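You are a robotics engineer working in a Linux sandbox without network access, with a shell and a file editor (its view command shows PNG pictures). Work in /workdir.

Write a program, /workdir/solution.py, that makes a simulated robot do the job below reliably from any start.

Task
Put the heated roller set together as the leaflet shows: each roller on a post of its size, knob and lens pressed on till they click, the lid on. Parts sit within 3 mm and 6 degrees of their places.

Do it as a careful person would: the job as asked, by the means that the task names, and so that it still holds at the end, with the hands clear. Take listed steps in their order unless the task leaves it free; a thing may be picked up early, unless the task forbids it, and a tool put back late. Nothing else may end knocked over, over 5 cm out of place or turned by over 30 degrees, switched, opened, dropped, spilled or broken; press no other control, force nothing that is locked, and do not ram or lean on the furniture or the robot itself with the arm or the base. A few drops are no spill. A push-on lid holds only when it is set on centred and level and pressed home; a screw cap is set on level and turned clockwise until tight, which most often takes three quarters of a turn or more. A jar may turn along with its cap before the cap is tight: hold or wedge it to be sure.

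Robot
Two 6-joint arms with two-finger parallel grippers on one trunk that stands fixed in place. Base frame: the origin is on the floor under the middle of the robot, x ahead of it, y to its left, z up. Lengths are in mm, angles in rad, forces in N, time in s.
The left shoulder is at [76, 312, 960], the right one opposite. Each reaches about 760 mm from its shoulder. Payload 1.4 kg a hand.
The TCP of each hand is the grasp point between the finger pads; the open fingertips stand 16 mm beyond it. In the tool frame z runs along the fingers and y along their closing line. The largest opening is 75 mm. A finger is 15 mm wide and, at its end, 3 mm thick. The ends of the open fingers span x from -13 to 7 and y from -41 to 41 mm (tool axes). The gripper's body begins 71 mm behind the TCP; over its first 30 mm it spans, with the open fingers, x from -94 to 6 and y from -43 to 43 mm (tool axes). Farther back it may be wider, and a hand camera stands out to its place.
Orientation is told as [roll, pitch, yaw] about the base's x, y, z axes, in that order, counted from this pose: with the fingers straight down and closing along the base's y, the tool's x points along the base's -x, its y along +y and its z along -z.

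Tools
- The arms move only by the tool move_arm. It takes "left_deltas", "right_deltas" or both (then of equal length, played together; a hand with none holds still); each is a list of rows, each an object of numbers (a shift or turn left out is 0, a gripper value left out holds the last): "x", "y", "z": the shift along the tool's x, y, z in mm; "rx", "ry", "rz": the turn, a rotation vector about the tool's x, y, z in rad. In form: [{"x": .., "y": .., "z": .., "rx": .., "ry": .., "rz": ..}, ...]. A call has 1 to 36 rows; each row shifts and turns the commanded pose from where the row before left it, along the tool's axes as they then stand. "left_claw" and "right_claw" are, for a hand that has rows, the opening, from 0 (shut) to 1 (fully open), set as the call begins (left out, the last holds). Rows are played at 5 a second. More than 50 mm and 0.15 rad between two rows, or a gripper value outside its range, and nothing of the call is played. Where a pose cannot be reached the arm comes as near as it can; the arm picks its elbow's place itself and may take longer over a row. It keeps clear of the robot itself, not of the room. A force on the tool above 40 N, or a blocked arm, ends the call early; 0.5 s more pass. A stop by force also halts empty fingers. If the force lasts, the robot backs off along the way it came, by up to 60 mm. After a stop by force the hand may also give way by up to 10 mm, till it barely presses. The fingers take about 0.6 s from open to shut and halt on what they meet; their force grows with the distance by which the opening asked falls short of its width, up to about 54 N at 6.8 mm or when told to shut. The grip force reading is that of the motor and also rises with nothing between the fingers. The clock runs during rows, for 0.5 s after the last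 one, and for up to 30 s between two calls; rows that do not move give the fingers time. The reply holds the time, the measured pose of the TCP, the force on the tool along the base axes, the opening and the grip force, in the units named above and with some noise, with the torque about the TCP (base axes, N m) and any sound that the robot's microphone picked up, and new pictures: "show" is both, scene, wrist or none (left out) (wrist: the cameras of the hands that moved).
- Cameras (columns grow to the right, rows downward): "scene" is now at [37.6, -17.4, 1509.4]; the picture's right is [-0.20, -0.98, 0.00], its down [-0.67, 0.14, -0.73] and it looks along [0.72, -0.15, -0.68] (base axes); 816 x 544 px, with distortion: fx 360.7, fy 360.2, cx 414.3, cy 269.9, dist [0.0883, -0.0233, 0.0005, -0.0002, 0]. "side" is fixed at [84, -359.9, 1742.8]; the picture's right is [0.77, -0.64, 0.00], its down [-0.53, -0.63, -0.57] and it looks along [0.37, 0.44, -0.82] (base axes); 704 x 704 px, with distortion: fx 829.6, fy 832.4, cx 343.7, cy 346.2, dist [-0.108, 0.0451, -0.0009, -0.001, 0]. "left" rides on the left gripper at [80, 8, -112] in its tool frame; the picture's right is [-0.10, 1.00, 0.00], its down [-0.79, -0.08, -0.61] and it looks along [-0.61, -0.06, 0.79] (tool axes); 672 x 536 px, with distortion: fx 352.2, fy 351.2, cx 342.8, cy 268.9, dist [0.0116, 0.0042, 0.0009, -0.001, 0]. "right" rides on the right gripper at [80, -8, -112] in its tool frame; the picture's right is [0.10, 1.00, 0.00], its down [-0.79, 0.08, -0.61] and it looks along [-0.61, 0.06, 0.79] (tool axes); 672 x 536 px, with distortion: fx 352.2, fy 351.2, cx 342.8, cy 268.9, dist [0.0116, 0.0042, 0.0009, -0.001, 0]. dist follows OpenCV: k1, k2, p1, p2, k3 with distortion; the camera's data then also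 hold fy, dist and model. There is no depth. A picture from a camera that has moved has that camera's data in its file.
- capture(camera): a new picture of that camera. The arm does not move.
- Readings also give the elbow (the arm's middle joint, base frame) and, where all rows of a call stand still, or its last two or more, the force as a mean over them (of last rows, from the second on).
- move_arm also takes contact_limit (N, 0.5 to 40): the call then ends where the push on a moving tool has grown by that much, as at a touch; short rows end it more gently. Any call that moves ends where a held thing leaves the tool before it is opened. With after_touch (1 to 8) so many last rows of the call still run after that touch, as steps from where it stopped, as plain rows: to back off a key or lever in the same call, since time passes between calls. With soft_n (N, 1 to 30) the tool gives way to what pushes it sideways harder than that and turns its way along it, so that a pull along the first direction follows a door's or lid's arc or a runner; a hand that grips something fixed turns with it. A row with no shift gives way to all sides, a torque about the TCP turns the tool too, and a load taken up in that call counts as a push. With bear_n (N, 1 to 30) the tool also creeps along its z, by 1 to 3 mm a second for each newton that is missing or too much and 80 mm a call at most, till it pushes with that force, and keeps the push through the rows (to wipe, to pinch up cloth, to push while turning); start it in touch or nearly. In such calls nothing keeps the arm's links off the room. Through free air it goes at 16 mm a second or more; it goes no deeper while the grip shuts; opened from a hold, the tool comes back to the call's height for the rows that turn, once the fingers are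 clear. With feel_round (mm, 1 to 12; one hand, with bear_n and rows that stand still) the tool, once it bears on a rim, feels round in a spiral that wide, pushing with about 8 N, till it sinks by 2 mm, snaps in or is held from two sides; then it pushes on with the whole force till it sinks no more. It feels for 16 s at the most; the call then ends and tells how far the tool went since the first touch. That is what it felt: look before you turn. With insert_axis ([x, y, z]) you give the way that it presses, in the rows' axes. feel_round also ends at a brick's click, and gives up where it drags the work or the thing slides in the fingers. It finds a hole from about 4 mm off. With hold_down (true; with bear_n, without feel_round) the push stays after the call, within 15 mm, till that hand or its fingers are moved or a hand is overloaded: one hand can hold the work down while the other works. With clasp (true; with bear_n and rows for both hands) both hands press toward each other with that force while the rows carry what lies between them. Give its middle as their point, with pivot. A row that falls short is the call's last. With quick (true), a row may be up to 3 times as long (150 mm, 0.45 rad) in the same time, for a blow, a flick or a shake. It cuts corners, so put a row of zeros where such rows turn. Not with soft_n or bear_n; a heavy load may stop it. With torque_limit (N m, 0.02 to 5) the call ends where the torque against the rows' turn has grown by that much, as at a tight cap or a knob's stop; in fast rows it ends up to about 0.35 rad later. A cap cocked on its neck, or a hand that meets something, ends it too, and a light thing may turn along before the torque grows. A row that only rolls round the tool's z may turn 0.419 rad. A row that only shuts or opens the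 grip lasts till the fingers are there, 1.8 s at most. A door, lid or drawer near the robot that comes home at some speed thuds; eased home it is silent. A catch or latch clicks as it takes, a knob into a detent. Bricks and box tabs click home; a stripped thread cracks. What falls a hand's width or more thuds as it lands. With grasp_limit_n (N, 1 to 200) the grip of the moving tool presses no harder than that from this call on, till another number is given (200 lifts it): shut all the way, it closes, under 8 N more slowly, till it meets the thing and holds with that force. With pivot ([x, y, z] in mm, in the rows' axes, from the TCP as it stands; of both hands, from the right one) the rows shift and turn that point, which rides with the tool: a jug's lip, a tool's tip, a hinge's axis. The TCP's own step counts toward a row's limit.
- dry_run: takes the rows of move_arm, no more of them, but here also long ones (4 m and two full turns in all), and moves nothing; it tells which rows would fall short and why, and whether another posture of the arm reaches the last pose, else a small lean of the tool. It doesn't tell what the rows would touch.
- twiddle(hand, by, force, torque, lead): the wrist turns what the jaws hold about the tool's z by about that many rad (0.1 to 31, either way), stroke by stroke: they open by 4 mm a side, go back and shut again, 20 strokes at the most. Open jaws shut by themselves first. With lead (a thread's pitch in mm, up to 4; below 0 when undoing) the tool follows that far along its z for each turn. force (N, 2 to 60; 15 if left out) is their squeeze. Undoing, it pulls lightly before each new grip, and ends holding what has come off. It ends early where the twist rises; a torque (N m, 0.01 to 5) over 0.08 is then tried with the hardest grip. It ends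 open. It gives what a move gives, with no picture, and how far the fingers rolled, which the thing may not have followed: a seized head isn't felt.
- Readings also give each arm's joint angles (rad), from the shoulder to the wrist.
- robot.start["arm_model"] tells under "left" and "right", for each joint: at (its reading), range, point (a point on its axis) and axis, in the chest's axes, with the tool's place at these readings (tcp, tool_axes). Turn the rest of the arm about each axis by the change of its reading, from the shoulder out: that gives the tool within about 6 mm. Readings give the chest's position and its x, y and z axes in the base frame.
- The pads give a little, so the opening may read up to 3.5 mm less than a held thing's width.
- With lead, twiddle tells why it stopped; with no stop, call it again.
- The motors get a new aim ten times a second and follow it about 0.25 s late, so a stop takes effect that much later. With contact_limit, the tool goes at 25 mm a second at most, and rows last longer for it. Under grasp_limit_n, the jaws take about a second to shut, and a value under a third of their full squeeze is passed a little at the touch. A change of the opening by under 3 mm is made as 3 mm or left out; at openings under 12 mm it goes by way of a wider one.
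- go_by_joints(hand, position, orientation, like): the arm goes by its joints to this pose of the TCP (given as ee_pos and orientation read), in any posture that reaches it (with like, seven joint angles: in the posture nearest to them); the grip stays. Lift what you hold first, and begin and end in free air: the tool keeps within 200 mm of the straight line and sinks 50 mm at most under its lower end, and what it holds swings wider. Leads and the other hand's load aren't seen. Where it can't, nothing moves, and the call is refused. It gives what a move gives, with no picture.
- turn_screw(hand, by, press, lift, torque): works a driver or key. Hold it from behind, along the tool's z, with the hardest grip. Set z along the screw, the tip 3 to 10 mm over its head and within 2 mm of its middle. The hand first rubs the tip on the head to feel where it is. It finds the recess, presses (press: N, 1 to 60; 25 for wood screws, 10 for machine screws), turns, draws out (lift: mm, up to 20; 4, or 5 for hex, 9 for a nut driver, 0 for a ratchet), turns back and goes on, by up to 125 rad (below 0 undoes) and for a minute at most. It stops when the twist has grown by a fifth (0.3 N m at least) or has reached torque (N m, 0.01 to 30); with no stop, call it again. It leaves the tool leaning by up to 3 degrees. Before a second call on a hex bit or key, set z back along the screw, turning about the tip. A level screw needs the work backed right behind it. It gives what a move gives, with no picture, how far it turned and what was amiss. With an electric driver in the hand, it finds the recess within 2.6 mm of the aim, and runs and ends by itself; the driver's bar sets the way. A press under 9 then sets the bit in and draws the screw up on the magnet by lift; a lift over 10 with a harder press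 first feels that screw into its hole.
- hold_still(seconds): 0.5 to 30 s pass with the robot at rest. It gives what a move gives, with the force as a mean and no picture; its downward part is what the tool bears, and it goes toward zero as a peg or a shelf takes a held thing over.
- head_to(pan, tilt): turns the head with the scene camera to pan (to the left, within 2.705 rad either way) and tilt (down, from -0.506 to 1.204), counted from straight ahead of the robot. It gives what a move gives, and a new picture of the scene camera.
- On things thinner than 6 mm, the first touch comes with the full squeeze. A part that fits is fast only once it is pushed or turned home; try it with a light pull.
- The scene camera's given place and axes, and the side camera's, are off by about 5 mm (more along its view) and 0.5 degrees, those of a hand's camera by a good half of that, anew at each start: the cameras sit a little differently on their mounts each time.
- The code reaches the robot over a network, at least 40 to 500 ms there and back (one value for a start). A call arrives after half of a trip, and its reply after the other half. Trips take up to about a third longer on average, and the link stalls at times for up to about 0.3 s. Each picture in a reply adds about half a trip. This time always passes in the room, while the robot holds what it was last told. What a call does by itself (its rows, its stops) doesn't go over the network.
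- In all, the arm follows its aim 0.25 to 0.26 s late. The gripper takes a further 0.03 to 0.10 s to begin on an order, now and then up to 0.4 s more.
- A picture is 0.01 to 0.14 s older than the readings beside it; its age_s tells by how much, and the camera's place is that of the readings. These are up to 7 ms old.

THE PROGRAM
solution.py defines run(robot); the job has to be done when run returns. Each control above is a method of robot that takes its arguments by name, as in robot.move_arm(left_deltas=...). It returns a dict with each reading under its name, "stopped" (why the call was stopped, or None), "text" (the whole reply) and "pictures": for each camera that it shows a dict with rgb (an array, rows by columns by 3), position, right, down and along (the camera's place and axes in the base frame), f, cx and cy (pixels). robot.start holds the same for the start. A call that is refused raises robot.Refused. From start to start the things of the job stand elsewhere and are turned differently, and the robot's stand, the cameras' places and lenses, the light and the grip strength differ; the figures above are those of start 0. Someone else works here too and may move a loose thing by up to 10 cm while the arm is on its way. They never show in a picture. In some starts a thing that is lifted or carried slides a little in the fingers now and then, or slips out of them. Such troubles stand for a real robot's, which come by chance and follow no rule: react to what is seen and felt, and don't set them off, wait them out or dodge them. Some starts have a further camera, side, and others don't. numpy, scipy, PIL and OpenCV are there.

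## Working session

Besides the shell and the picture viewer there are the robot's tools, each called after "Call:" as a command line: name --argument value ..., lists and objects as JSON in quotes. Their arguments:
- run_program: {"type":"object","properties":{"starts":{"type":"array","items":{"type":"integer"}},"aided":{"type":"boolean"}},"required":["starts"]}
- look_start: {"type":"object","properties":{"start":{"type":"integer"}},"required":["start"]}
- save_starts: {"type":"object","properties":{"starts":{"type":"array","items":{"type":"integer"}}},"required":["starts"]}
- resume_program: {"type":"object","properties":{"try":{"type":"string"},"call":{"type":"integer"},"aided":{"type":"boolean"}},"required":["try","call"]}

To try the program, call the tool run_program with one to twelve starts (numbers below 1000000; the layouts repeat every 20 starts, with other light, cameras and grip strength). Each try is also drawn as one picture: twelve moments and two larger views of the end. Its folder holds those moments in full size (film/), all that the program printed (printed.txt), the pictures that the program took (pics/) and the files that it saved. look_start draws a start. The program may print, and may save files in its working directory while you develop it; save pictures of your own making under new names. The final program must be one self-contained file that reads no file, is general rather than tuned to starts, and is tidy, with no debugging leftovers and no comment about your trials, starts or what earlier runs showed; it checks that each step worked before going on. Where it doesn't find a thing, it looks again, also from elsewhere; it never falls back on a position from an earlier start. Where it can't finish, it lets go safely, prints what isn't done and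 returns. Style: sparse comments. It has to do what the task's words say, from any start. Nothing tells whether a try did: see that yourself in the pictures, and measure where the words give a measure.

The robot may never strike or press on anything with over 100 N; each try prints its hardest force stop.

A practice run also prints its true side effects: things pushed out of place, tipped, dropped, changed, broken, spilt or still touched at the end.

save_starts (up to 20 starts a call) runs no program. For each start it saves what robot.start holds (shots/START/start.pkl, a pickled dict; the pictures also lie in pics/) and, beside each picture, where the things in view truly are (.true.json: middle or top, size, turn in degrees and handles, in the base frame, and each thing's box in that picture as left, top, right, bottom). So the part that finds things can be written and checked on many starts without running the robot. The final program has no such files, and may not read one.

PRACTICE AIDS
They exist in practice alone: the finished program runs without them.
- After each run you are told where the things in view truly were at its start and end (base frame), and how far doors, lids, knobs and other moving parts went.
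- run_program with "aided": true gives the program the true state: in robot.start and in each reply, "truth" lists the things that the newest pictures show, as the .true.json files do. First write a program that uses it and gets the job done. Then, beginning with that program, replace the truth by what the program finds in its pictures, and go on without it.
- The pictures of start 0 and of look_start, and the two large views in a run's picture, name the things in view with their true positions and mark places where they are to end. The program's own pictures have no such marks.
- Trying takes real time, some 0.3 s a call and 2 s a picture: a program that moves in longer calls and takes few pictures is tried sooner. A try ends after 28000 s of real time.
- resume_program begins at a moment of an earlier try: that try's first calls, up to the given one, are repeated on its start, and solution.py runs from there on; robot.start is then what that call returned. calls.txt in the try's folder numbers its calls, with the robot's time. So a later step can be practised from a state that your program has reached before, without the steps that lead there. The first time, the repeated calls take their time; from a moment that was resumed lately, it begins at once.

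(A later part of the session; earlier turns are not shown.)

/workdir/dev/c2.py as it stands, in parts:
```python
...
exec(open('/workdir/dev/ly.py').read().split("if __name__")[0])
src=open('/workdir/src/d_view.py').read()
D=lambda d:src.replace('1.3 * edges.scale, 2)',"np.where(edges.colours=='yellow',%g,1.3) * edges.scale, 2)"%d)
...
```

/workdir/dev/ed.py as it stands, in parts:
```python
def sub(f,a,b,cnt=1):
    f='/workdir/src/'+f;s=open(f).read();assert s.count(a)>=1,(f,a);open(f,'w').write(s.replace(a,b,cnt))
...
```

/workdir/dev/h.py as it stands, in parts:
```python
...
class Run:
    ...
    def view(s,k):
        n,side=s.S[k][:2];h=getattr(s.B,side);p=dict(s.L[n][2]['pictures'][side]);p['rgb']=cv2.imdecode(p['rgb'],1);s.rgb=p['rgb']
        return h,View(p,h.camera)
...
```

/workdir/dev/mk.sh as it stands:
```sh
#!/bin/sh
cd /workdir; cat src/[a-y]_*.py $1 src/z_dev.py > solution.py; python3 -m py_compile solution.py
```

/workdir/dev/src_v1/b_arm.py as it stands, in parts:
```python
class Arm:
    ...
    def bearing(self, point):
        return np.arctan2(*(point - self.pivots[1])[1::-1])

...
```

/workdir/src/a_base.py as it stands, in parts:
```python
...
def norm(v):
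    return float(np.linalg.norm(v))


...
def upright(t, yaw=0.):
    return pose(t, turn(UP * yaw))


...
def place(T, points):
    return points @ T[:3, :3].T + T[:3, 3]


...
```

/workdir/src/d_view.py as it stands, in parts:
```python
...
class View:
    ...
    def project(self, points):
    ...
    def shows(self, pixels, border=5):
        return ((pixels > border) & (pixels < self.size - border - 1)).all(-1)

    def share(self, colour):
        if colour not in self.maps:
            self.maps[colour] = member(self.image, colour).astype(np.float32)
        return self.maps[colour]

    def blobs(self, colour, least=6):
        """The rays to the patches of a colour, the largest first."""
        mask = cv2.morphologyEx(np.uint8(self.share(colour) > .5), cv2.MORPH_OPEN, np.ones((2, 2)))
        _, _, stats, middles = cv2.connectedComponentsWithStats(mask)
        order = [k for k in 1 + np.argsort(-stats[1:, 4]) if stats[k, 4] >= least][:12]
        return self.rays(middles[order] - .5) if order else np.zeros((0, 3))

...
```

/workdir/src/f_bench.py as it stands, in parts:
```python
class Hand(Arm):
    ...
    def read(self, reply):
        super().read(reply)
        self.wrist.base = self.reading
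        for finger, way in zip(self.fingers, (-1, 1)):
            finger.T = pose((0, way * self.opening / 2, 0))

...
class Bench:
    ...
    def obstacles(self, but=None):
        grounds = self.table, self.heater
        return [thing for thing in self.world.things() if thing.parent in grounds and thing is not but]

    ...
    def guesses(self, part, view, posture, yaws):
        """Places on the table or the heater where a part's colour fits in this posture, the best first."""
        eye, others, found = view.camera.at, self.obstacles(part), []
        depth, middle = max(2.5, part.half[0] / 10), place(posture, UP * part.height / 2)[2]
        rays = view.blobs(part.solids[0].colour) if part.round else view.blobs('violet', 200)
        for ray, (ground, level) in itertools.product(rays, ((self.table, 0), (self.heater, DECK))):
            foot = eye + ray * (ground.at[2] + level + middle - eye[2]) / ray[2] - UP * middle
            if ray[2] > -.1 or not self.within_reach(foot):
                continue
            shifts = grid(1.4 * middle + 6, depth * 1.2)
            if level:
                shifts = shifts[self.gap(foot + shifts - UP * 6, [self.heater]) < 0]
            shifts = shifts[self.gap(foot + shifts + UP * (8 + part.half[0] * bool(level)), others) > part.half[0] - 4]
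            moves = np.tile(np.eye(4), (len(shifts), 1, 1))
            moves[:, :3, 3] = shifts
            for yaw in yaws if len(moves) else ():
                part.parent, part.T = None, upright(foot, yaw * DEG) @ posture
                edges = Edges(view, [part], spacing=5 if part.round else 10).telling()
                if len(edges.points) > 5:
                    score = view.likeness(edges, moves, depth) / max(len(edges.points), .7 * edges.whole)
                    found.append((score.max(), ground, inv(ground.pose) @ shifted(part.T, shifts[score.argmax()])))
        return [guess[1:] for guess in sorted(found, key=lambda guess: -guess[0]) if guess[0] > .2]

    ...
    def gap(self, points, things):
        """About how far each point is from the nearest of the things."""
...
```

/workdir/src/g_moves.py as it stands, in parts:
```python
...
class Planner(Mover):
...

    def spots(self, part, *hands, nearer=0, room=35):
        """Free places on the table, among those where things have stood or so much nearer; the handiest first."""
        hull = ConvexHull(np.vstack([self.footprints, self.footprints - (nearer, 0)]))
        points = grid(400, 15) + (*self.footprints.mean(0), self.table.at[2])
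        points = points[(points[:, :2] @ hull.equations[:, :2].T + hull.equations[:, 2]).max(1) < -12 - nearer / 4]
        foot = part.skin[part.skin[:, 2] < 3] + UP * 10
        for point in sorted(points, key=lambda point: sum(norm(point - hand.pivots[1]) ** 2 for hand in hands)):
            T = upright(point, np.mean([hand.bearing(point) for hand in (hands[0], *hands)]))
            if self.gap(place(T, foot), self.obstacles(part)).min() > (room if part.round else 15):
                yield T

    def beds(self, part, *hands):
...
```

```bash
cd /workdir && cat > /tmp/e.py <<'E'
exec(open('dev/ed.py').read())
sub('d_view.py','''    def blobs(self, colour, least=6):
        """The rays to the patches of a colour, the largest first."""
        mask = cv2.morphologyEx(np.uint8(self.share(colour) > .5), cv2.MORPH_OPEN, np.ones((2, 2)))
        _, _, stats, middles = cv2.connectedComponentsWithStats(mask)
''','''    def blobs(self, colour, least=6, things=()):
        """The rays to the patches of a colour, the largest first. They are cut apart along the things' outlines."""
        mask = np.uint8(self.share(colour) > .5)
        for thing in things:
            corners = self.project(place(thing.pose, thing.solids[0].corners))
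            if self.shows(corners).any():
                cv2.polylines(mask, [cv2.convexHull(np.int32(corners))], True, 0, 2)
        _, _, stats, middles = cv2.connectedComponentsWithStats(cv2.morphologyEx(mask, cv2.MORPH_OPEN, np.ones((2, 2))))
''')
sub('f_bench.py','''        rays = view.blobs(part.solids[0].colour) if part.round else view.blobs('violet', 200)
''','''        parts = [thing for thing in others if thing is not self.heater]
        rays = view.blobs(part.solids[0].colour, 6, parts) if part.round else view.blobs('violet', 200)
''')
sub('g_moves.py','''    def spots(self, part, *hands, nearer=0, room=35):
        """Free places on the table, among those where things have stood or so much nearer; the handiest first."""
''','''    def spots(self, part, *hands, nearer=0, room=24):
        """Free places on the table, among those where things have stood or so much nearer; the roomy and handy
        ones first."""
''')
sub('g_moves.py','''        for point in sorted(points, key=lambda point: sum(norm(point - hand.pivots[1]) ** 2 for hand in hands)):
            T = upright(point, np.mean([hand.bearing(point) for hand in (hands[0], *hands)]))
            if self.gap(place(T, foot), self.obstacles(part)).min() > (room if part.round else 15):
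                yield T
''','''        points = sorted(points, key=lambda point: sum(norm(point - hand.pivots[1]) ** 2 for hand in hands))
        for least, most in ((35, np.inf), (room, 35)) if part.round else ((15, np.inf),):
            for point in points:
                T = upright(point, np.mean([hand.bearing(point) for hand in (hands[0], *hands)]))
                if least < self.gap(place(T, foot), self.obstacles(part)).min() <= most:
                    yield T
''')
E
python3 /tmp/e.py; python3 dev/ly.py 032_start46 8 220 222 224 226 228 231 2>&1 | grep -v "try\|^#"; cd dev;  (python3 p7.py 1 250 "[0]" > /tmp/a1.txt & python3 p7.py 2 250 "[0]" > /tmp/a2.txt; wait); cat /tmp/a1.txt /tmp/a2.txt | grep -v ^plan| cut -c1-150
```

```text
220 True (array([572.1, -65.9, 748.2]), array([0., 0., 1.])) 0.7
222 True (array([571.7, -65.4, 748.2]), array([0., 0., 1.])) 0.1
224 True (array([572.2, -64.9, 747.9]), array([0., 0., 1.])) 0.1
226 True (array([571.4, -65.2, 747.8]), array([0., 0., 1.])) 0.8
228 True (array([571.7, -65. , 748.1]), array([0., 0., 1.])) 0.9
231 True (array([574.7, -66.1, 760.9]), array([-0.8,  0.5,  0. ])) 1.1
0 [497. 257.] 176 ['l-60@459,216', 'l60'] 19
0 [486. 250.] 178 ['l-48@467,216', 'l60'] 24
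0 [488. 260.] 167 ['l-60@467,216', 'l60'] 21
0 [457. 275.] -174 ['l-75@467,216', 'l60'] 21
0 [459. 261.] 177 ['l-75@467,216', 'l60'] 21
0 [475. 245.] -172 ['l-48@467,216', 'l60'] 21
0 [495. 258.] 162 ['l-60@467,216', 'l60'] 21
0 [466. 268.] 165 ['l-75@467,216', 'l60'] 23
0 [463. 282.] -111 ['l-75@467,216', 'l60'] 21
0 [497. 254.] 172 ['l-48@467,216', 'l60'] 22
0 [503. 278.] -79 ['l105@459,216', 'l60'] 18
0 [463. 268.] 178 ['l-75@467,216', 'l60'] 22
12
0 [492. 237.] 173 ['rescl63>1', 'l-75@467,216', 'l60'] 38
0 [486. 259.] -166 ['l-75@467,216', 'l60'] 21
0 [471. 252.] 180 ['l-60@467,216', 'l60'] 21
0 [494. 275.] 66 ['l105@459,216', 'l60'] 16
0 [526. 306.] 99 ['l60'] 5
0 [491. 263.] 145 ['l-60@467,216', 'l60'] 22
0 [514. 273.] 52 ['l120@467,216', 'l60'] 21
0 [476. 271.] 170 ['l-75@467,216', 'l60'] 22
0 [481. 263.] -173 ['l-75@467,216', 'l60'] 23
0 [497. 249.] 179 ['l-48@467,216', 'l60'] 22
0 [480. 276.] 138 ['l-75@467,216', 'l60'] 22
0 [482. 243.] 20 ['rescl63>1', 'l-60@467,216', 'l60'] 37
12
```

```bash
cd /workdir && dev/mk.sh
```

```text
(no output)
```

Call:
run_program --starts '[46,53,56,57,58,59,60,61,62,63,64,65]'

```text
start 46: the program ran to its end; ended at 652 s after 326 calls; force stops 0; side effects: none; picture: runs/033_start46/film.png
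truly, at the start (base frame, mm): large roller middle [503.0, 257.0, 779.0], turned 180.0 degrees; large roller middle [503.0, 187.0, 779.0], turned 180.0 degrees; medium roller middle [503.0, 119.0, 779.0], turned 180.0 degrees; medium roller middle [503.0, 55.0, 779.0], turned 180.0 degrees; small roller middle [503.0, -45.0, 779.0], turned 180.0 degrees; small roller middle [503.0, -103.0, 779.0], turned 180.0 degrees; pin cup middle [503.0, -197.0, 774.0], turned 180.0 degrees; roller lid middle [661.0, -110.0, 793.0], turned -90.0 degrees; heat knob middle [553.0, -140.0, 757.0], turned 180.0 degrees; lamp lens middle [563.0, -200.0, 758.0], turned 180.0 degrees; green work board middle [575.0, 25.0, 744.0], turned -90.0 degrees; roller heater middle [638.0, 160.0, 791.0], turned -90.0 degrees
truly, at the end (base frame, mm): large roller middle [685.0, 228.0, 815.0], turned 180.0 degrees; large roller middle [625.0, 228.0, 815.0], turned -173.0 degrees; medium roller middle [685.0, 178.0, 815.0], turned -159.0 degrees; medium roller middle [624.0, 178.0, 815.0], turned -153.0 degrees; small roller middle [684.0, 134.0, 815.0], turned -147.0 degrees; small roller middle [624.0, 133.0, 815.0], turned -144.0 degrees; pin cup middle [654.0, 90.0, 810.0], turned -160.0 degrees; roller lid middle [655.0, 160.0, 829.0], turned -90.0 degrees; heat knob middle [573.0, 100.0, 793.0], turned -162.0 degrees; lamp lens middle [574.0, 235.0, 794.0], turned -128.0 degrees; hair towel middle [576.0, 576.0, 763.0], its own corners [[556.0, 567.0, 745.0], [682.0, 479.0, 748.0], [667.0, 660.0, 745.0], [465.0, 712.0, 745.0]], 33% lying open
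The roller set is put together.
calls 326 clock 651.7 real 955 cpu 111

start 53: the program ran to its end; ended at 724 s after 326 calls; force stops 0; side effects: none; picture: runs/033_start53/film.png
truly, at the start (base frame, mm): large roller middle [503.0, 257.0, 779.0], turned 180.0 degrees; large roller middle [503.0, 187.0, 779.0], turned 180.0 degrees; medium roller middle [503.0, 119.0, 779.0], turned 180.0 degrees; medium roller middle [503.0, 55.0, 779.0], turned 180.0 degrees; small roller middle [503.0, -45.0, 779.0], turned 180.0 degrees; small roller middle [503.0, -103.0, 779.0], turned 180.0 degrees; pin cup middle [503.0, -197.0, 774.0], turned 180.0 degrees; roller lid middle [661.0, -110.0, 793.0], turned -90.0 degrees; heat knob middle [553.0, -140.0, 757.0], turned 180.0 degrees; lamp lens middle [563.0, -200.0, 758.0], turned 180.0 degrees; green work board middle [575.0, 25.0, 744.0], turned -90.0 degrees; roller heater middle [638.0, 160.0, 791.0], turned -90.0 degrees
truly, at the end (base frame, mm): large roller middle [684.0, 227.0, 815.0], turned 179.0 degrees; large roller middle [624.0, 228.0, 815.0], turned -174.0 degrees; medium roller middle [684.0, 178.0, 815.0], turned -159.0 degrees; medium roller middle [624.0, 178.0, 815.0], turned -153.0 degrees; small roller middle [685.0, 134.0, 815.0], turned -147.0 degrees; small roller middle [625.0, 134.0, 815.0], turned -143.0 degrees; pin cup middle [654.0, 90.0, 810.0], turned -106.0 degrees; roller lid middle [655.0, 160.0, 829.0], turned -90.0 degrees; heat knob middle [573.0, 100.0, 793.0], turned -160.0 degrees; lamp lens middle [573.0, 235.0, 794.0], turned -130.0 degrees
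The roller set is put together.
calls 326 clock 723.8 real 976 cpu 112

start 56: the program ran to its end; ended at 665 s after 324 calls; force stops 0; side effects: none; picture: runs/033_start56/film.png
truly, at the start (base frame, mm): large roller middle [503.0, 257.0, 779.0], turned 180.0 degrees; large roller middle [503.0, 187.0, 779.0], turned 180.0 degrees; medium roller middle [503.0, 119.0, 779.0], turned 180.0 degrees; medium roller middle [503.0, 55.0, 779.0], turned 180.0 degrees; small roller middle [503.0, -45.0, 779.0], turned 180.0 degrees; small roller middle [503.0, -103.0, 779.0], turned 180.0 degrees; pin cup middle [503.0, -197.0, 774.0], turned 180.0 degrees; roller lid middle [661.0, -110.0, 793.0], turned -90.0 degrees; heat knob middle [553.0, -140.0, 757.0], turned 180.0 degrees; lamp lens middle [563.0, -200.0, 758.0], turned 180.0 degrees; green work board middle [575.0, 25.0, 744.0], turned -90.0 degrees; roller heater middle [638.0, 160.0, 791.0], turned -90.0 degrees
truly, at the end (base frame, mm): large roller middle [685.0, 227.0, 815.0], turned 179.0 degrees; large roller middle [625.0, 228.0, 815.0], turned -174.0 degrees; medium roller middle [685.0, 178.0, 815.0], turned -159.0 degrees; medium roller middle [624.0, 178.0, 815.0], turned -153.0 degrees; small roller middle [685.0, 134.0, 815.0], turned -146.0 degrees; small roller middle [625.0, 133.0, 815.0], turned -144.0 degrees; pin cup middle [654.0, 90.0, 810.0], turned -106.0 degrees; roller lid middle [655.0, 159.0, 829.0], turned -90.0 degrees; heat knob middle [573.0, 100.0, 793.0], turned -160.0 degrees; lamp lens middle [573.0, 235.0, 794.0], turned -131.0 degrees; hair towel middle [576.0, 576.0, 763.0], its own corners [[556.0, 567.0, 745.0], [682.0, 479.0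, 748.0], [667.0, 660.0, 745.0], [465.0, 712.0, 745.0]], 33% lying open
Trying again: the lid has slipped out.
The roller set is put together.
calls 324 clock 665.5 real 949 cpu 107

start 57: the program ran to its end; ended at 659 s after 311 calls; force stops 0; side effects: none; picture: runs/033_start57/film.png
truly, at the start (base frame, mm): large roller middle [503.0, 257.0, 779.0], turned 180.0 degrees; large roller middle [503.0, 187.0, 779.0], turned 180.0 degrees; medium roller middle [503.0, 119.0, 779.0], turned 180.0 degrees; medium roller middle [503.0, 55.0, 779.0], turned 180.0 degrees; small roller middle [503.0, -45.0, 779.0], turned 180.0 degrees; small roller middle [503.0, -103.0, 779.0], turned 180.0 degrees; pin cup middle [503.0, -197.0, 774.0], turned 180.0 degrees; roller lid middle [661.0, -110.0, 793.0], turned -90.0 degrees; heat knob middle [553.0, -140.0, 757.0], turned 180.0 degrees; lamp lens middle [563.0, -200.0, 758.0], turned 180.0 degrees; hair towel middle [576.0, 576.0, 763.0], its own corners [[556.0, 567.0, 745.0], [682.0, 479.0, 748.0], [667.0, 660.0, 745.0], [465.0, 712.0, 745.0]], 33% lying open
truly, at the end (base frame, mm): large roller middle [684.0, 228.0, 815.0], turned -180.0 degrees; large roller middle [625.0, 228.0, 815.0], turned -173.0 degrees; medium roller middle [685.0, 178.0, 815.0], turned -159.0 degrees; medium roller middle [625.0, 178.0, 815.0], turned -153.0 degrees; small roller middle [685.0, 134.0, 815.0], turned -147.0 degrees; small roller middle [625.0, 133.0, 815.0], turned -145.0 degrees; pin cup middle [655.0, 90.0, 810.0], turned -107.0 degrees; roller lid middle [654.0, 160.0, 829.0], turned -90.0 degrees; heat knob middle [574.0, 100.0, 793.0], turned -160.0 degrees; lamp lens middle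 [574.0, 235.0, 794.0], turned -140.0 degrees; hair towel middle [576.0, 576.0, 763.0], its own corners [[556.0, 567.0, 745.0], [682.0, 479.0, 748.0], [667.0, 660.0, 745.0], [465.0, 712.0, 745.0]], 33% lying open
The roller set is put together.
calls 311 clock 658.8 real 967 cpu 114

start 58: the program ran to its end; ended at 750 s after 323 calls; force stops 0; side effects: none; picture: runs/033_start58/film.png
truly, at the start (base frame, mm): large roller middle [503.0, 257.0, 779.0], turned 180.0 degrees; large roller middle [503.0, 187.0, 779.0], turned 180.0 degrees; medium roller middle [503.0, 119.0, 779.0], turned 180.0 degrees; medium roller middle [503.0, 55.0, 779.0], turned 180.0 degrees; small roller middle [503.0, -45.0, 779.0], turned 180.0 degrees; small roller middle [503.0, -103.0, 779.0], turned 180.0 degrees; pin cup middle [503.0, -197.0, 774.0], turned 180.0 degrees; roller lid middle [661.0, -110.0, 793.0], turned -90.0 degrees; heat knob middle [553.0, -140.0, 757.0], turned 180.0 degrees; lamp lens middle [563.0, -200.0, 758.0], turned 180.0 degrees; green work board middle [575.0, 25.0, 744.0], turned -90.0 degrees; roller heater middle [638.0, 160.0, 791.0], turned -90.0 degrees
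truly, at the end (base frame, mm): large roller middle [684.0, 227.0, 815.0], turned 179.0 degrees; large roller middle [625.0, 228.0, 815.0], turned -173.0 degrees; medium roller middle [684.0, 178.0, 815.0], turned -159.0 degrees; medium roller middle [624.0, 177.0, 815.0], turned -152.0 degrees; small roller middle [685.0, 134.0, 815.0], turned -146.0 degrees; small roller middle [624.0, 134.0, 815.0], turned -134.0 degrees; pin cup middle [655.0, 90.0, 810.0], turned -106.0 degrees; roller lid middle [654.0, 159.0, 829.0], turned -90.0 degrees; heat knob middle [573.0, 100.0, 793.0], turned -161.0 degrees; lamp lens middle [573.0, 235.0, 794.0], turned -118.0 degrees
Trying again: the lens is not where it was.
The roller set is put together.
calls 323 clock 749.8 real 1046 cpu 116

start 59: the program ran to its end; ended at 614 s after 299 calls; force stops 0; side effects: none; picture: runs/033_start59/film.png
truly, at the start (base frame, mm): large roller middle [503.0, 257.0, 779.0], turned 180.0 degrees; large roller middle [503.0, 187.0, 779.0], turned 180.0 degrees; medium roller middle [503.0, 119.0, 779.0], turned 180.0 degrees; medium roller middle [503.0, 55.0, 779.0], turned 180.0 degrees; small roller middle [503.0, -45.0, 779.0], turned 180.0 degrees; small roller middle [503.0, -103.0, 779.0], turned 180.0 degrees; pin cup middle [503.0, -197.0, 774.0], turned 180.0 degrees; roller lid middle [661.0, -110.0, 793.0], turned -90.0 degrees; heat knob middle [553.0, -140.0, 757.0], turned 180.0 degrees; lamp lens middle [563.0, -200.0, 758.0], turned 180.0 degrees; hair towel middle [576.0, 576.0, 763.0], its own corners [[556.0, 567.0, 745.0], [682.0, 479.0, 748.0], [667.0, 660.0, 745.0], [465.0, 712.0, 745.0]], 33% lying open
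truly, at the end (base frame, mm): large roller middle [684.0, 228.0, 815.0], turned 179.0 degrees; large roller middle [624.0, 228.0, 815.0], turned -172.0 degrees; medium roller middle [685.0, 177.0, 815.0], turned -158.0 degrees; medium roller middle [624.0, 178.0, 815.0], turned -153.0 degrees; small roller middle [684.0, 133.0, 815.0], turned -146.0 degrees; small roller middle [625.0, 133.0, 815.0], turned -134.0 degrees; pin cup middle [655.0, 90.0, 810.0], turned -106.0 degrees; roller lid middle [654.0, 159.0, 829.0], turned -90.0 degrees; heat knob middle [573.0, 100.0, 793.0], turned -160.0 degrees; lamp lens middle [574.0, 235.0, 794.0], turned -132.0 degrees; hair towel middle [576.0, 576.0, 763.0], its own corners [[556.0, 567.0, 745.0], [682.0, 479.0, 748.0], [667.0, 660.0, 745.0], [465.0, 712.0, 745.0]], 33% lying open
The roller set is put together.
calls 299 clock 613.8 real 928 cpu 102

start 60: the program ran to its end; ended at 684 s after 307 calls; force stops 0; side effects: none; picture: runs/033_start60/film.png
truly, at the start (base frame, mm): large roller middle [503.0, 257.0, 779.0], turned 180.0 degrees; large roller middle [503.0, 187.0, 779.0], turned 180.0 degrees; medium roller middle [503.0, 119.0, 779.0], turned 180.0 degrees; medium roller middle [503.0, 55.0, 779.0], turned 180.0 degrees; small roller middle [503.0, -45.0, 779.0], turned 180.0 degrees; small roller middle [503.0, -103.0, 779.0], turned 180.0 degrees; pin cup middle [503.0, -197.0, 774.0], turned 180.0 degrees; roller lid middle [661.0, -110.0, 793.0], turned -90.0 degrees; heat knob middle [553.0, -140.0, 757.0], turned 180.0 degrees; lamp lens middle [563.0, -200.0, 758.0], turned 180.0 degrees; green work board middle [575.0, 25.0, 744.0], turned -90.0 degrees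; roller heater middle [638.0, 160.0, 791.0], turned -90.0 degrees
truly, at the end (base frame, mm): large roller middle [685.0, 228.0, 815.0], turned 180.0 degrees; large roller middle [625.0, 228.0, 815.0], turned -173.0 degrees; medium roller middle [685.0, 178.0, 815.0], turned -159.0 degrees; medium roller middle [624.0, 178.0, 815.0], turned -153.0 degrees; small roller middle [685.0, 134.0, 815.0], turned -147.0 degrees; small roller middle [624.0, 134.0, 815.0], turned -145.0 degrees; pin cup middle [654.0, 90.0, 810.0], turned -122.0 degrees; roller lid middle [654.0, 161.0, 829.0], turned -90.0 degrees; heat knob middle [573.0, 100.0, 793.0], turned -159.0 degrees; lamp lens middle [574.0, 235.0, 794.0], turned -129.0 degrees
The roller set is put together.
calls 307 clock 684.0 real 943 cpu 103

start 61: the program ran to its end; ended at 699 s after 292 calls; force stops 0; side effects: none; picture: runs/033_start61/film.png
truly, at the start (base frame, mm): large roller middle [503.0, 257.0, 779.0], turned 180.0 degrees; large roller middle [503.0, 187.0, 779.0], turned 180.0 degrees; medium roller middle [503.0, 119.0, 779.0], turned 180.0 degrees; medium roller middle [503.0, 55.0, 779.0], turned 180.0 degrees; small roller middle [503.0, -45.0, 779.0], turned 180.0 degrees; small roller middle [503.0, -103.0, 779.0], turned 180.0 degrees; pin cup middle [503.0, -197.0, 774.0], turned 180.0 degrees; roller lid middle [661.0, -110.0, 793.0], turned -90.0 degrees; heat knob middle [553.0, -140.0, 757.0], turned 180.0 degrees; lamp lens middle [563.0, -200.0, 758.0], turned 180.0 degrees; green work board middle [575.0, 25.0, 744.0], turned -90.0 degrees; roller heater middle [638.0, 160.0, 791.0], turned -90.0 degrees
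truly, at the end (base frame, mm): large roller middle [684.0, 228.0, 815.0], turned 178.0 degrees; large roller middle [624.0, 228.0, 815.0], turned -174.0 degrees; medium roller middle [685.0, 178.0, 815.0], turned -159.0 degrees; medium roller middle [624.0, 178.0, 815.0], turned -154.0 degrees; small roller middle [685.0, 133.0, 815.0], turned -147.0 degrees; small roller middle [625.0, 134.0, 815.0], turned -144.0 degrees; pin cup middle [655.0, 90.0, 810.0], turned -121.0 degrees; roller lid middle [654.0, 160.0, 829.0], turned -90.0 degrees; heat knob middle [574.0, 100.0, 793.0], turned -160.0 degrees; lamp lens middle [574.0, 235.0, 794.0], turned -131.0 degrees
The roller set is put together.
calls 292 clock 698.6 real 987 cpu 107

start 62: the program ran to its end; ended at 654 s after 309 calls; force stops 0; side effects: none; picture: runs/033_start62/film.png
truly, at the start (base frame, mm): large roller middle [503.0, 257.0, 779.0], turned 180.0 degrees; large roller middle [503.0, 187.0, 779.0], turned 180.0 degrees; medium roller middle [503.0, 119.0, 779.0], turned 180.0 degrees; medium roller middle [503.0, 55.0, 779.0], turned 180.0 degrees; small roller middle [503.0, -45.0, 779.0], turned 180.0 degrees; small roller middle [503.0, -103.0, 779.0], turned 180.0 degrees; pin cup middle [503.0, -197.0, 774.0], turned 180.0 degrees; roller lid middle [661.0, -110.0, 793.0], turned -90.0 degrees; heat knob middle [553.0, -140.0, 757.0], turned 180.0 degrees; lamp lens middle [563.0, -200.0, 758.0], turned 180.0 degrees; green work board middle [575.0, 25.0, 744.0], turned -90.0 degrees; roller heater middle [638.0, 160.0, 791.0], turned -90.0 degrees
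truly, at the end (base frame, mm): large roller middle [684.0, 227.0, 815.0], turned 180.0 degrees; large roller middle [624.0, 228.0, 815.0], turned -173.0 degrees; medium roller middle [684.0, 178.0, 815.0], turned -160.0 degrees; medium roller middle [624.0, 178.0, 815.0], turned -152.0 degrees; small roller middle [685.0, 134.0, 815.0], turned -147.0 degrees; small roller middle [625.0, 134.0, 815.0], turned -143.0 degrees; pin cup middle [654.0, 90.0, 810.0], turned -106.0 degrees; roller lid middle [654.0, 160.0, 829.0], turned -90.0 degrees; heat knob middle [573.0, 100.0, 793.0], turned -159.0 degrees; lamp lens middle [573.0, 235.0, 794.0], turned -128.0 degrees
The roller set is put together.
calls 309 clock 654.0 real 980 cpu 105

start 63: the program ran to its end; ended at 921 s after 372 calls; force stops 0; side effects: none; picture: runs/033_start63/film.png
truly, at the start (base frame, mm): large roller middle [503.0, 257.0, 779.0], turned 180.0 degrees; large roller middle [503.0, 187.0, 779.0], turned 180.0 degrees; medium roller middle [503.0, 119.0, 779.0], turned 180.0 degrees; medium roller middle [503.0, 55.0, 779.0], turned 180.0 degrees; small roller middle [503.0, -45.0, 779.0], turned 180.0 degrees; small roller middle [503.0, -103.0, 779.0], turned 180.0 degrees; pin cup middle [503.0, -197.0, 774.0], turned 180.0 degrees; roller lid middle [661.0, -110.0, 793.0], turned -90.0 degrees; heat knob middle [553.0, -140.0, 757.0], turned 180.0 degrees; lamp lens middle [563.0, -200.0, 758.0], turned 180.0 degrees; hair towel middle [576.0, 576.0, 763.0], its own corners [[556.0, 567.0, 745.0], [682.0, 479.0, 748.0], [667.0, 660.0, 745.0], [465.0, 712.0, 745.0]], 33% lying open
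truly, at the end (base frame, mm): large roller middle [685.0, 227.0, 815.0], turned 179.0 degrees; large roller middle [626.0, 228.0, 815.0], turned -176.0 degrees; medium roller middle [686.0, 178.0, 815.0], turned -159.0 degrees; medium roller middle [625.0, 178.0, 815.0], turned -153.0 degrees; small roller middle [685.0, 134.0, 815.0], turned -147.0 degrees; small roller middle [625.0, 134.0, 815.0], turned -145.0 degrees; pin cup middle [654.0, 90.0, 810.0], turned -107.0 degrees; roller lid middle [655.0, 160.0, 829.0], turned -90.0 degrees; heat knob middle [574.0, 100.0, 793.0], turned -161.0 degrees; lamp lens middle [574.0, 235.0, 794.0], turned -116.0 degrees; hair towel middle [576.0, 576.0, 763.0], its own corners [[556.0, 567.0, 745.0], [682.0, 479.0, 748.0], [667.0, 660.0, 745.0], [465.0, 712.0, 745.0]], 33% lying open
Trying again: the lens has not clicked.
Trying again: the lens has not clicked.
The roller set is put together.
calls 372 clock 920.4 real 1150 cpu 125

start 64: the program ran to its end; ended at 864 s after 385 calls; force stops 0; side effects: none; picture: runs/033_start64/film.png
truly, at the start (base frame, mm): large roller middle [503.0, 257.0, 779.0], turned 180.0 degrees; large roller middle [503.0, 187.0, 779.0], turned 180.0 degrees; medium roller middle [503.0, 119.0, 779.0], turned 180.0 degrees; medium roller middle [503.0, 55.0, 779.0], turned 180.0 degrees; small roller middle [503.0, -45.0, 779.0], turned 180.0 degrees; small roller middle [503.0, -103.0, 779.0], turned 180.0 degrees; pin cup middle [503.0, -197.0, 774.0], turned 180.0 degrees; roller lid middle [661.0, -110.0, 793.0], turned -90.0 degrees; heat knob middle [553.0, -140.0, 757.0], turned 180.0 degrees; lamp lens middle [563.0, -200.0, 758.0], turned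 180.0 degrees; green work board middle [575.0, 25.0, 744.0], turned -90.0 degrees; roller heater middle [638.0, 160.0, 791.0], turned -90.0 degrees
truly, at the end (base frame, mm): large roller middle [684.0, 228.0, 815.0], turned -173.0 degrees; large roller middle [625.0, 228.0, 815.0], turned -173.0 degrees; medium roller middle [685.0, 178.0, 815.0], turned -159.0 degrees; medium roller middle [625.0, 177.0, 815.0], turned -153.0 degrees; small roller middle [684.0, 134.0, 815.0], turned -151.0 degrees; small roller middle [624.0, 133.0, 815.0], turned -134.0 degrees; pin cup middle [654.0, 90.0, 810.0], turned -160.0 degrees; roller lid middle [654.0, 160.0, 829.0], turned -90.0 degrees; heat knob middle [573.0, 100.0, 793.0], turned -160.0 degrees; lamp lens middle [574.0, 235.0, 794.0], turned -123.0 degrees; hair towel middle [576.0, 576.0, 763.0], its own corners [[556.0, 567.0, 745.0], [682.0, 479.0, 748.0], [667.0, 660.0, 745.0], [465.0, 712.0, 745.0]], 33% lying open
Trying again: the large roller has slipped out.
Trying again: the large roller has slipped out.
The roller set is put together.
calls 385 clock 864.3 real 1130 cpu 185

start 65: the program ran to its end; ended at 628 s after 306 calls; force stops 0; side effects: none; picture: runs/033_start65/film.png
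truly, at the start (base frame, mm): large roller middle [503.0, 257.0, 779.0], turned 180.0 degrees; large roller middle [503.0, 187.0, 779.0], turned 180.0 degrees; medium roller middle [503.0, 119.0, 779.0], turned 180.0 degrees; medium roller middle [503.0, 55.0, 779.0], turned 180.0 degrees; small roller middle [503.0, -45.0, 779.0], turned 180.0 degrees; small roller middle [503.0, -103.0, 779.0], turned 180.0 degrees; pin cup middle [503.0, -197.0, 774.0], turned 180.0 degrees; roller lid middle [661.0, -110.0, 793.0], turned -90.0 degrees; heat knob middle [553.0, -140.0, 757.0], turned 180.0 degrees; lamp lens middle [563.0, -200.0, 758.0], turned 180.0 degrees; hair towel middle [576.0, 576.0, 763.0], its own corners [[556.0, 567.0, 745.0], [682.0, 479.0, 748.0], [667.0, 660.0, 745.0], [465.0, 712.0, 745.0]], 33% lying open
truly, at the end (base frame, mm): large roller middle [685.0, 227.0, 815.0], turned -177.0 degrees; large roller middle [625.0, 228.0, 815.0], turned -173.0 degrees; medium roller middle [685.0, 178.0, 815.0], turned -159.0 degrees; medium roller middle [624.0, 178.0, 815.0], turned -153.0 degrees; small roller middle [685.0, 134.0, 815.0], turned -147.0 degrees; small roller middle [625.0, 134.0, 815.0], turned -134.0 degrees; pin cup middle [654.0, 90.0, 810.0], turned -108.0 degrees; roller lid middle [655.0, 160.0, 829.0], turned -90.0 degrees; heat knob middle [573.0, 100.0, 793.0], turned -162.0 degrees; lamp lens middle [573.0, 235.0, 794.0], turned -131.0 degrees; hair towel middle [576.0, 576.0, 763.0], its own corners [[556.0, 567.0, 745.0], [682.0, 479.0, 748.0], [667.0, 660.0, 745.0], [465.0, 712.0, 745.0]], 33% lying open
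The roller set is put together.
calls 306 clock 627.6 real 914 cpu 104
```

```bash
cd /workdir && sed -n '/plan lens left/,/plan knob/p' runs/033_start63/log.txt | sed 's/\] \[[^]]*\] \(hea\|lar\|med\).*len/] len/' | cut -c1-130 | head -80; grep -A45 "held thing" runs/033_start64/log.txt | grep -v "look\|align\|try " | cut -c1-150 | head -40
```

```text
plan lens left 4.5 [ 24.  -33.3  -8.4] False
    look #193 l [-5.   2.2 -0.8 -3.4 -2.7  3.3] [-0.2  1.1  0.9] sma:10/1.0 sma:11/0.8 pin:40/0.9 len:38/1.0 kno:34/1.0 lid:31/1.0
    look #195 l [-4.9 -0.8 -1.  -3.3 -2.6  3.6] [-0.2 -2.   0.6] pin:29/0.9 len:40/1.0 kno:22/1.0 lid:20/1.0
    align [ 0.4 -5.4  3.5] None
    grasp miss [ 0.8 -0.3  1.2]
    opening 12.5
    look #198 l [-4.8 -0.9 -1.2 -3.3 -2.6  3.6] [-0.2 -2.1  0.3] pin:28/0.8 len:23/1.0 kno:35/1.0 lid:16/1.0
    look #200 l [-4.2  0.1 -2.1 -3.1 -2.8  3.3] len:23/0.8 lid:40/0.8
    look #204 l [-4.6  1.9 -2.2 -3.2 -2.7  3. ] len:23/0.7 lid:31/0.8
    align [1.3 2.  1.6] None
    look #206 l [-4.4  2.1 -1.9 -3.3 -2.7  3. ] len:23/0.8 lid:32/0.9
    align [-0.5 -0.  -0.1] None
    dipped [-1.9 -0.4 -5.6]
    down [1.5 0.6 0.4] [0.1 0.3] [-2.3  0.1  6. ]
    look #214 l [-3.7  1.5 -0.8 -3.1 -2.6  3.1] len:23/1.0 lid:45/0.8
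    seated? [ 1.4 -0.2  0.8] [-0.2 -0.8] 47.1 (np.int64(23), np.float64(1.0))
    seated? [ 1.4 -0.2  0.8] [-0.2 -0.8] 47.1 (np.int64(23), np.float64(1.0))
    seated? [ 1.4 -0.2  0.8] [-0.2 -0.8] 47.1 (np.int64(23), np.float64(1.0))
plan press left 20.0 -8.387698158532658
    look #216 l [-4.2  1.5 -1.7 -3.  -2.7  2.8] len:25/1.0 lid:38/1.0
    look #218 l [-3.5  0.6 -0.8 -3.2 -2.6  3. ] len:26/0.9 lid:37/0.9
    align [ 1.2 -1.  -0.6] None
    look #222 l [-3.7  1.1 -1.  -3.3 -2.6  3. ] len:25/1.0 lid:36/0.9
    align [ 0.8 -0.2 -1.6] None
    press 5 [1.8 0.  2.8] False [ 5.4 -0.5 -3.1]
    press 17 [-1.   0.  17.8] False [ 4.7 -0.6 -6.5]
    press 20 [-5.   0.5 18.4] False [ 5.1 -0.6 -7.3]
    press 20 [-5.5  0.4 20.4] False [ 5.7 -0.9 -7.1]
    press 22 [-5.7 -1.7 22.1] False [ 5.8  3.5 -8.3]
    press 22 [-3.6  2.2 23. ] False [ 4.6 -2.1 -8.9]
    press 26 [-4.   0.5 26. ] False [  3.1   0.1 -11.4]
    look #234 l [-2.8  0.5 -1.2 -3.2 -2.6  3. ] len:22/1.0 lid:38/0.9
    seated? [0.5 0.6 1.4] [-1.5 -4. ] 46.0 (np.int64(22), np.float64(0.9545454545454546))
Trying again: the lens has not clicked.
    look #237 l [-3.5  3.8 -1.4 -3.2 -2.8  3.1] len:16/1.0 lid:114/1.0
    seated? [0.3 0.6 1.5] [-1.5 -3.8] 46.2 (np.int64(16), np.float64(1.0))
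    seated? [0.3 0.6 1.5] [-1.5 -3.8] 46.2 (np.int64(16), np.float64(1.0))
plan press left 28.0 -8.298206751767585
    look #239 l [-3.2 -0.5 -2.5 -3.1 -2.8  3.1] len:26/1.0 lid:45/0.9
    look #241 l [-2.8 -0.3 -1.8 -3.1 -2.5  3.1] len:25/1.0 lid:33/1.0
    align [-0.6  0.8 -1.5] None
    press 5 [-1.6  0.4  5.1] False [1.7 0.5 0.1]
    press 17 [-0.1 -0.  16.7] False [-0.6  3.7 -3.4]
    press 20 [-3.1 -0.3 18.9] False [ 0.9  3.5 -3.8]
    press 20 [-4.3 -0.3 18.8] False [ 2.4  3.  -3.8]
    press 22 [-4.1 -2.1 22.5] False [ 2.1  5.  -4.4]
    press 22 [-2.6  1.  22. ] False [ 0.8 -1.5 -4.4]
    press 26 [-2.1 -0.  26.5] False [-1.9  1.1 -7.4]
    look #253 l [-2.4  1.1 -2.3 -3.  -2.6  2.9] len:23/1.0 lid:42/0.9
    seated? [0.3 0.7 1.8] [-2.2 -4.5] 45.9 (np.int64(23), np.float64(1.0))
Trying again: the lens has not clicked.
    look #255 l [-3.2  3.7 -1.8 -3.1 -2.9  3.1] len:16/1.0 lid:106/1.0
    look #257 l [-3.   3.9 -2.2 -3.2 -3.   3. ] [ 1.3  1.  -0.1] hea:24/0.7 lar:67/0.9 lar:37/0.9 med:38/0.9 med:59/0.9 sma:44/1.0
      try lens [577.1 238.4 784.3] False 14.0 1.0
    look #259 l [-3.5  0.9 -2.3 -1.6 -4.3  2.6] len:15/0.9 lid:52/0.9
    seated? [0.1 0.2 0.8] [ 0.1 -0. ] -0.0 (np.int64(15), np.float64(0.9333333333333333))
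    seated? [0.1 0.2 0.8] [ 0.1 -0. ] -0.0 (np.int64(15), np.float64(0.9333333333333333))
plan press left 36.0 -8.362958374063616
    look #261 l [-4.1 -0.7 -4.1 -3.  -2.8  2.9] len:22/0.8 lid:35/0.9
    look #263 l [-3.5 -0.7 -3.2 -3.  -2.6  3.1] len:23/1.0 lid:34/1.0
    align [ 1.8 -0.7  0.3] None
    look #269 l [-3.8 -1.2 -3.3 -2.9 -2.6  3. ] len:23/1.0 lid:34/1.0
    align [ 1.8 -0.1  0.7] None
    look #271 l [-3.6 -1.2 -3.3 -2.8 -2.6  3. ] len:24/1.0 lid:34/1.0
    align [-0.7  0.3 -0.4] None
    press 5 [ 0.6 -0.2  3.6] False [-0.8 -0.1  0.5]
   #275 heard snap
    press 17 [-1.1  0.2 17.4] True [-2.6 -0.7 -3.9]
    look #278 l [-3.3  1.  -3.3 -3.  -2.5  2.8] len:22/1.0 lid:37/0.9
    seated? [-0.7  0.6  1.5] [-1.4 -2.9] -0.1 (np.int64(22), np.float64(0.9545454545454546))
    seated? [-0.7  0.6  1.5] [-1.4 -2.9] -0.1 (np.int64(22), np.float64(0.9545454545454546))
plan knob right 4.5 [48.  19.9 39.6] False
   #15 STOPPED stopped in row 6 (left hand): the held thing left the tool; the commanded pose is now the measured one
Trying again: the large roller has slipped out.
plan large roller left 11.0 [-60.   -2.5 -82.3] (array([464.7, 210.8, 765.7]), 98)
    grasp miss [-0.6  0.4 -0. ]
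    opening 35.0
    down [-0.2  1.9 -0.2] [-7.8 56.5] [ 0.4 -0.3  2.8]
plan large roller left 7.0 [60.  97.3 -6.4] False
    grasp miss [-0.   0.4  0.6]
    opening 36.2
   #43 STOPPED stopped in row 15 (left hand): the held thing left the tool; the commanded pose is now the measured one
Trying again: the large roller has slipped out.
plan large roller left 13.6 [-75.   80.4 -82.3] (array([464.7, 210.8, 766.6]), 98)
    grasp miss [0.1 0.1 2.1]
    opening 34.6
    down [ 0.3 -0.1  0.7] [-7.6 56.5] [1.5 0.3 4.4]
plan large roller left 8.2 [60.  97.4 -6.5] False
    grasp miss [-0.7 -0.2  1.3]
    opening 36.5
     took slide_load 135 159
    dipped [ -0.8   1.  -10.9]
```

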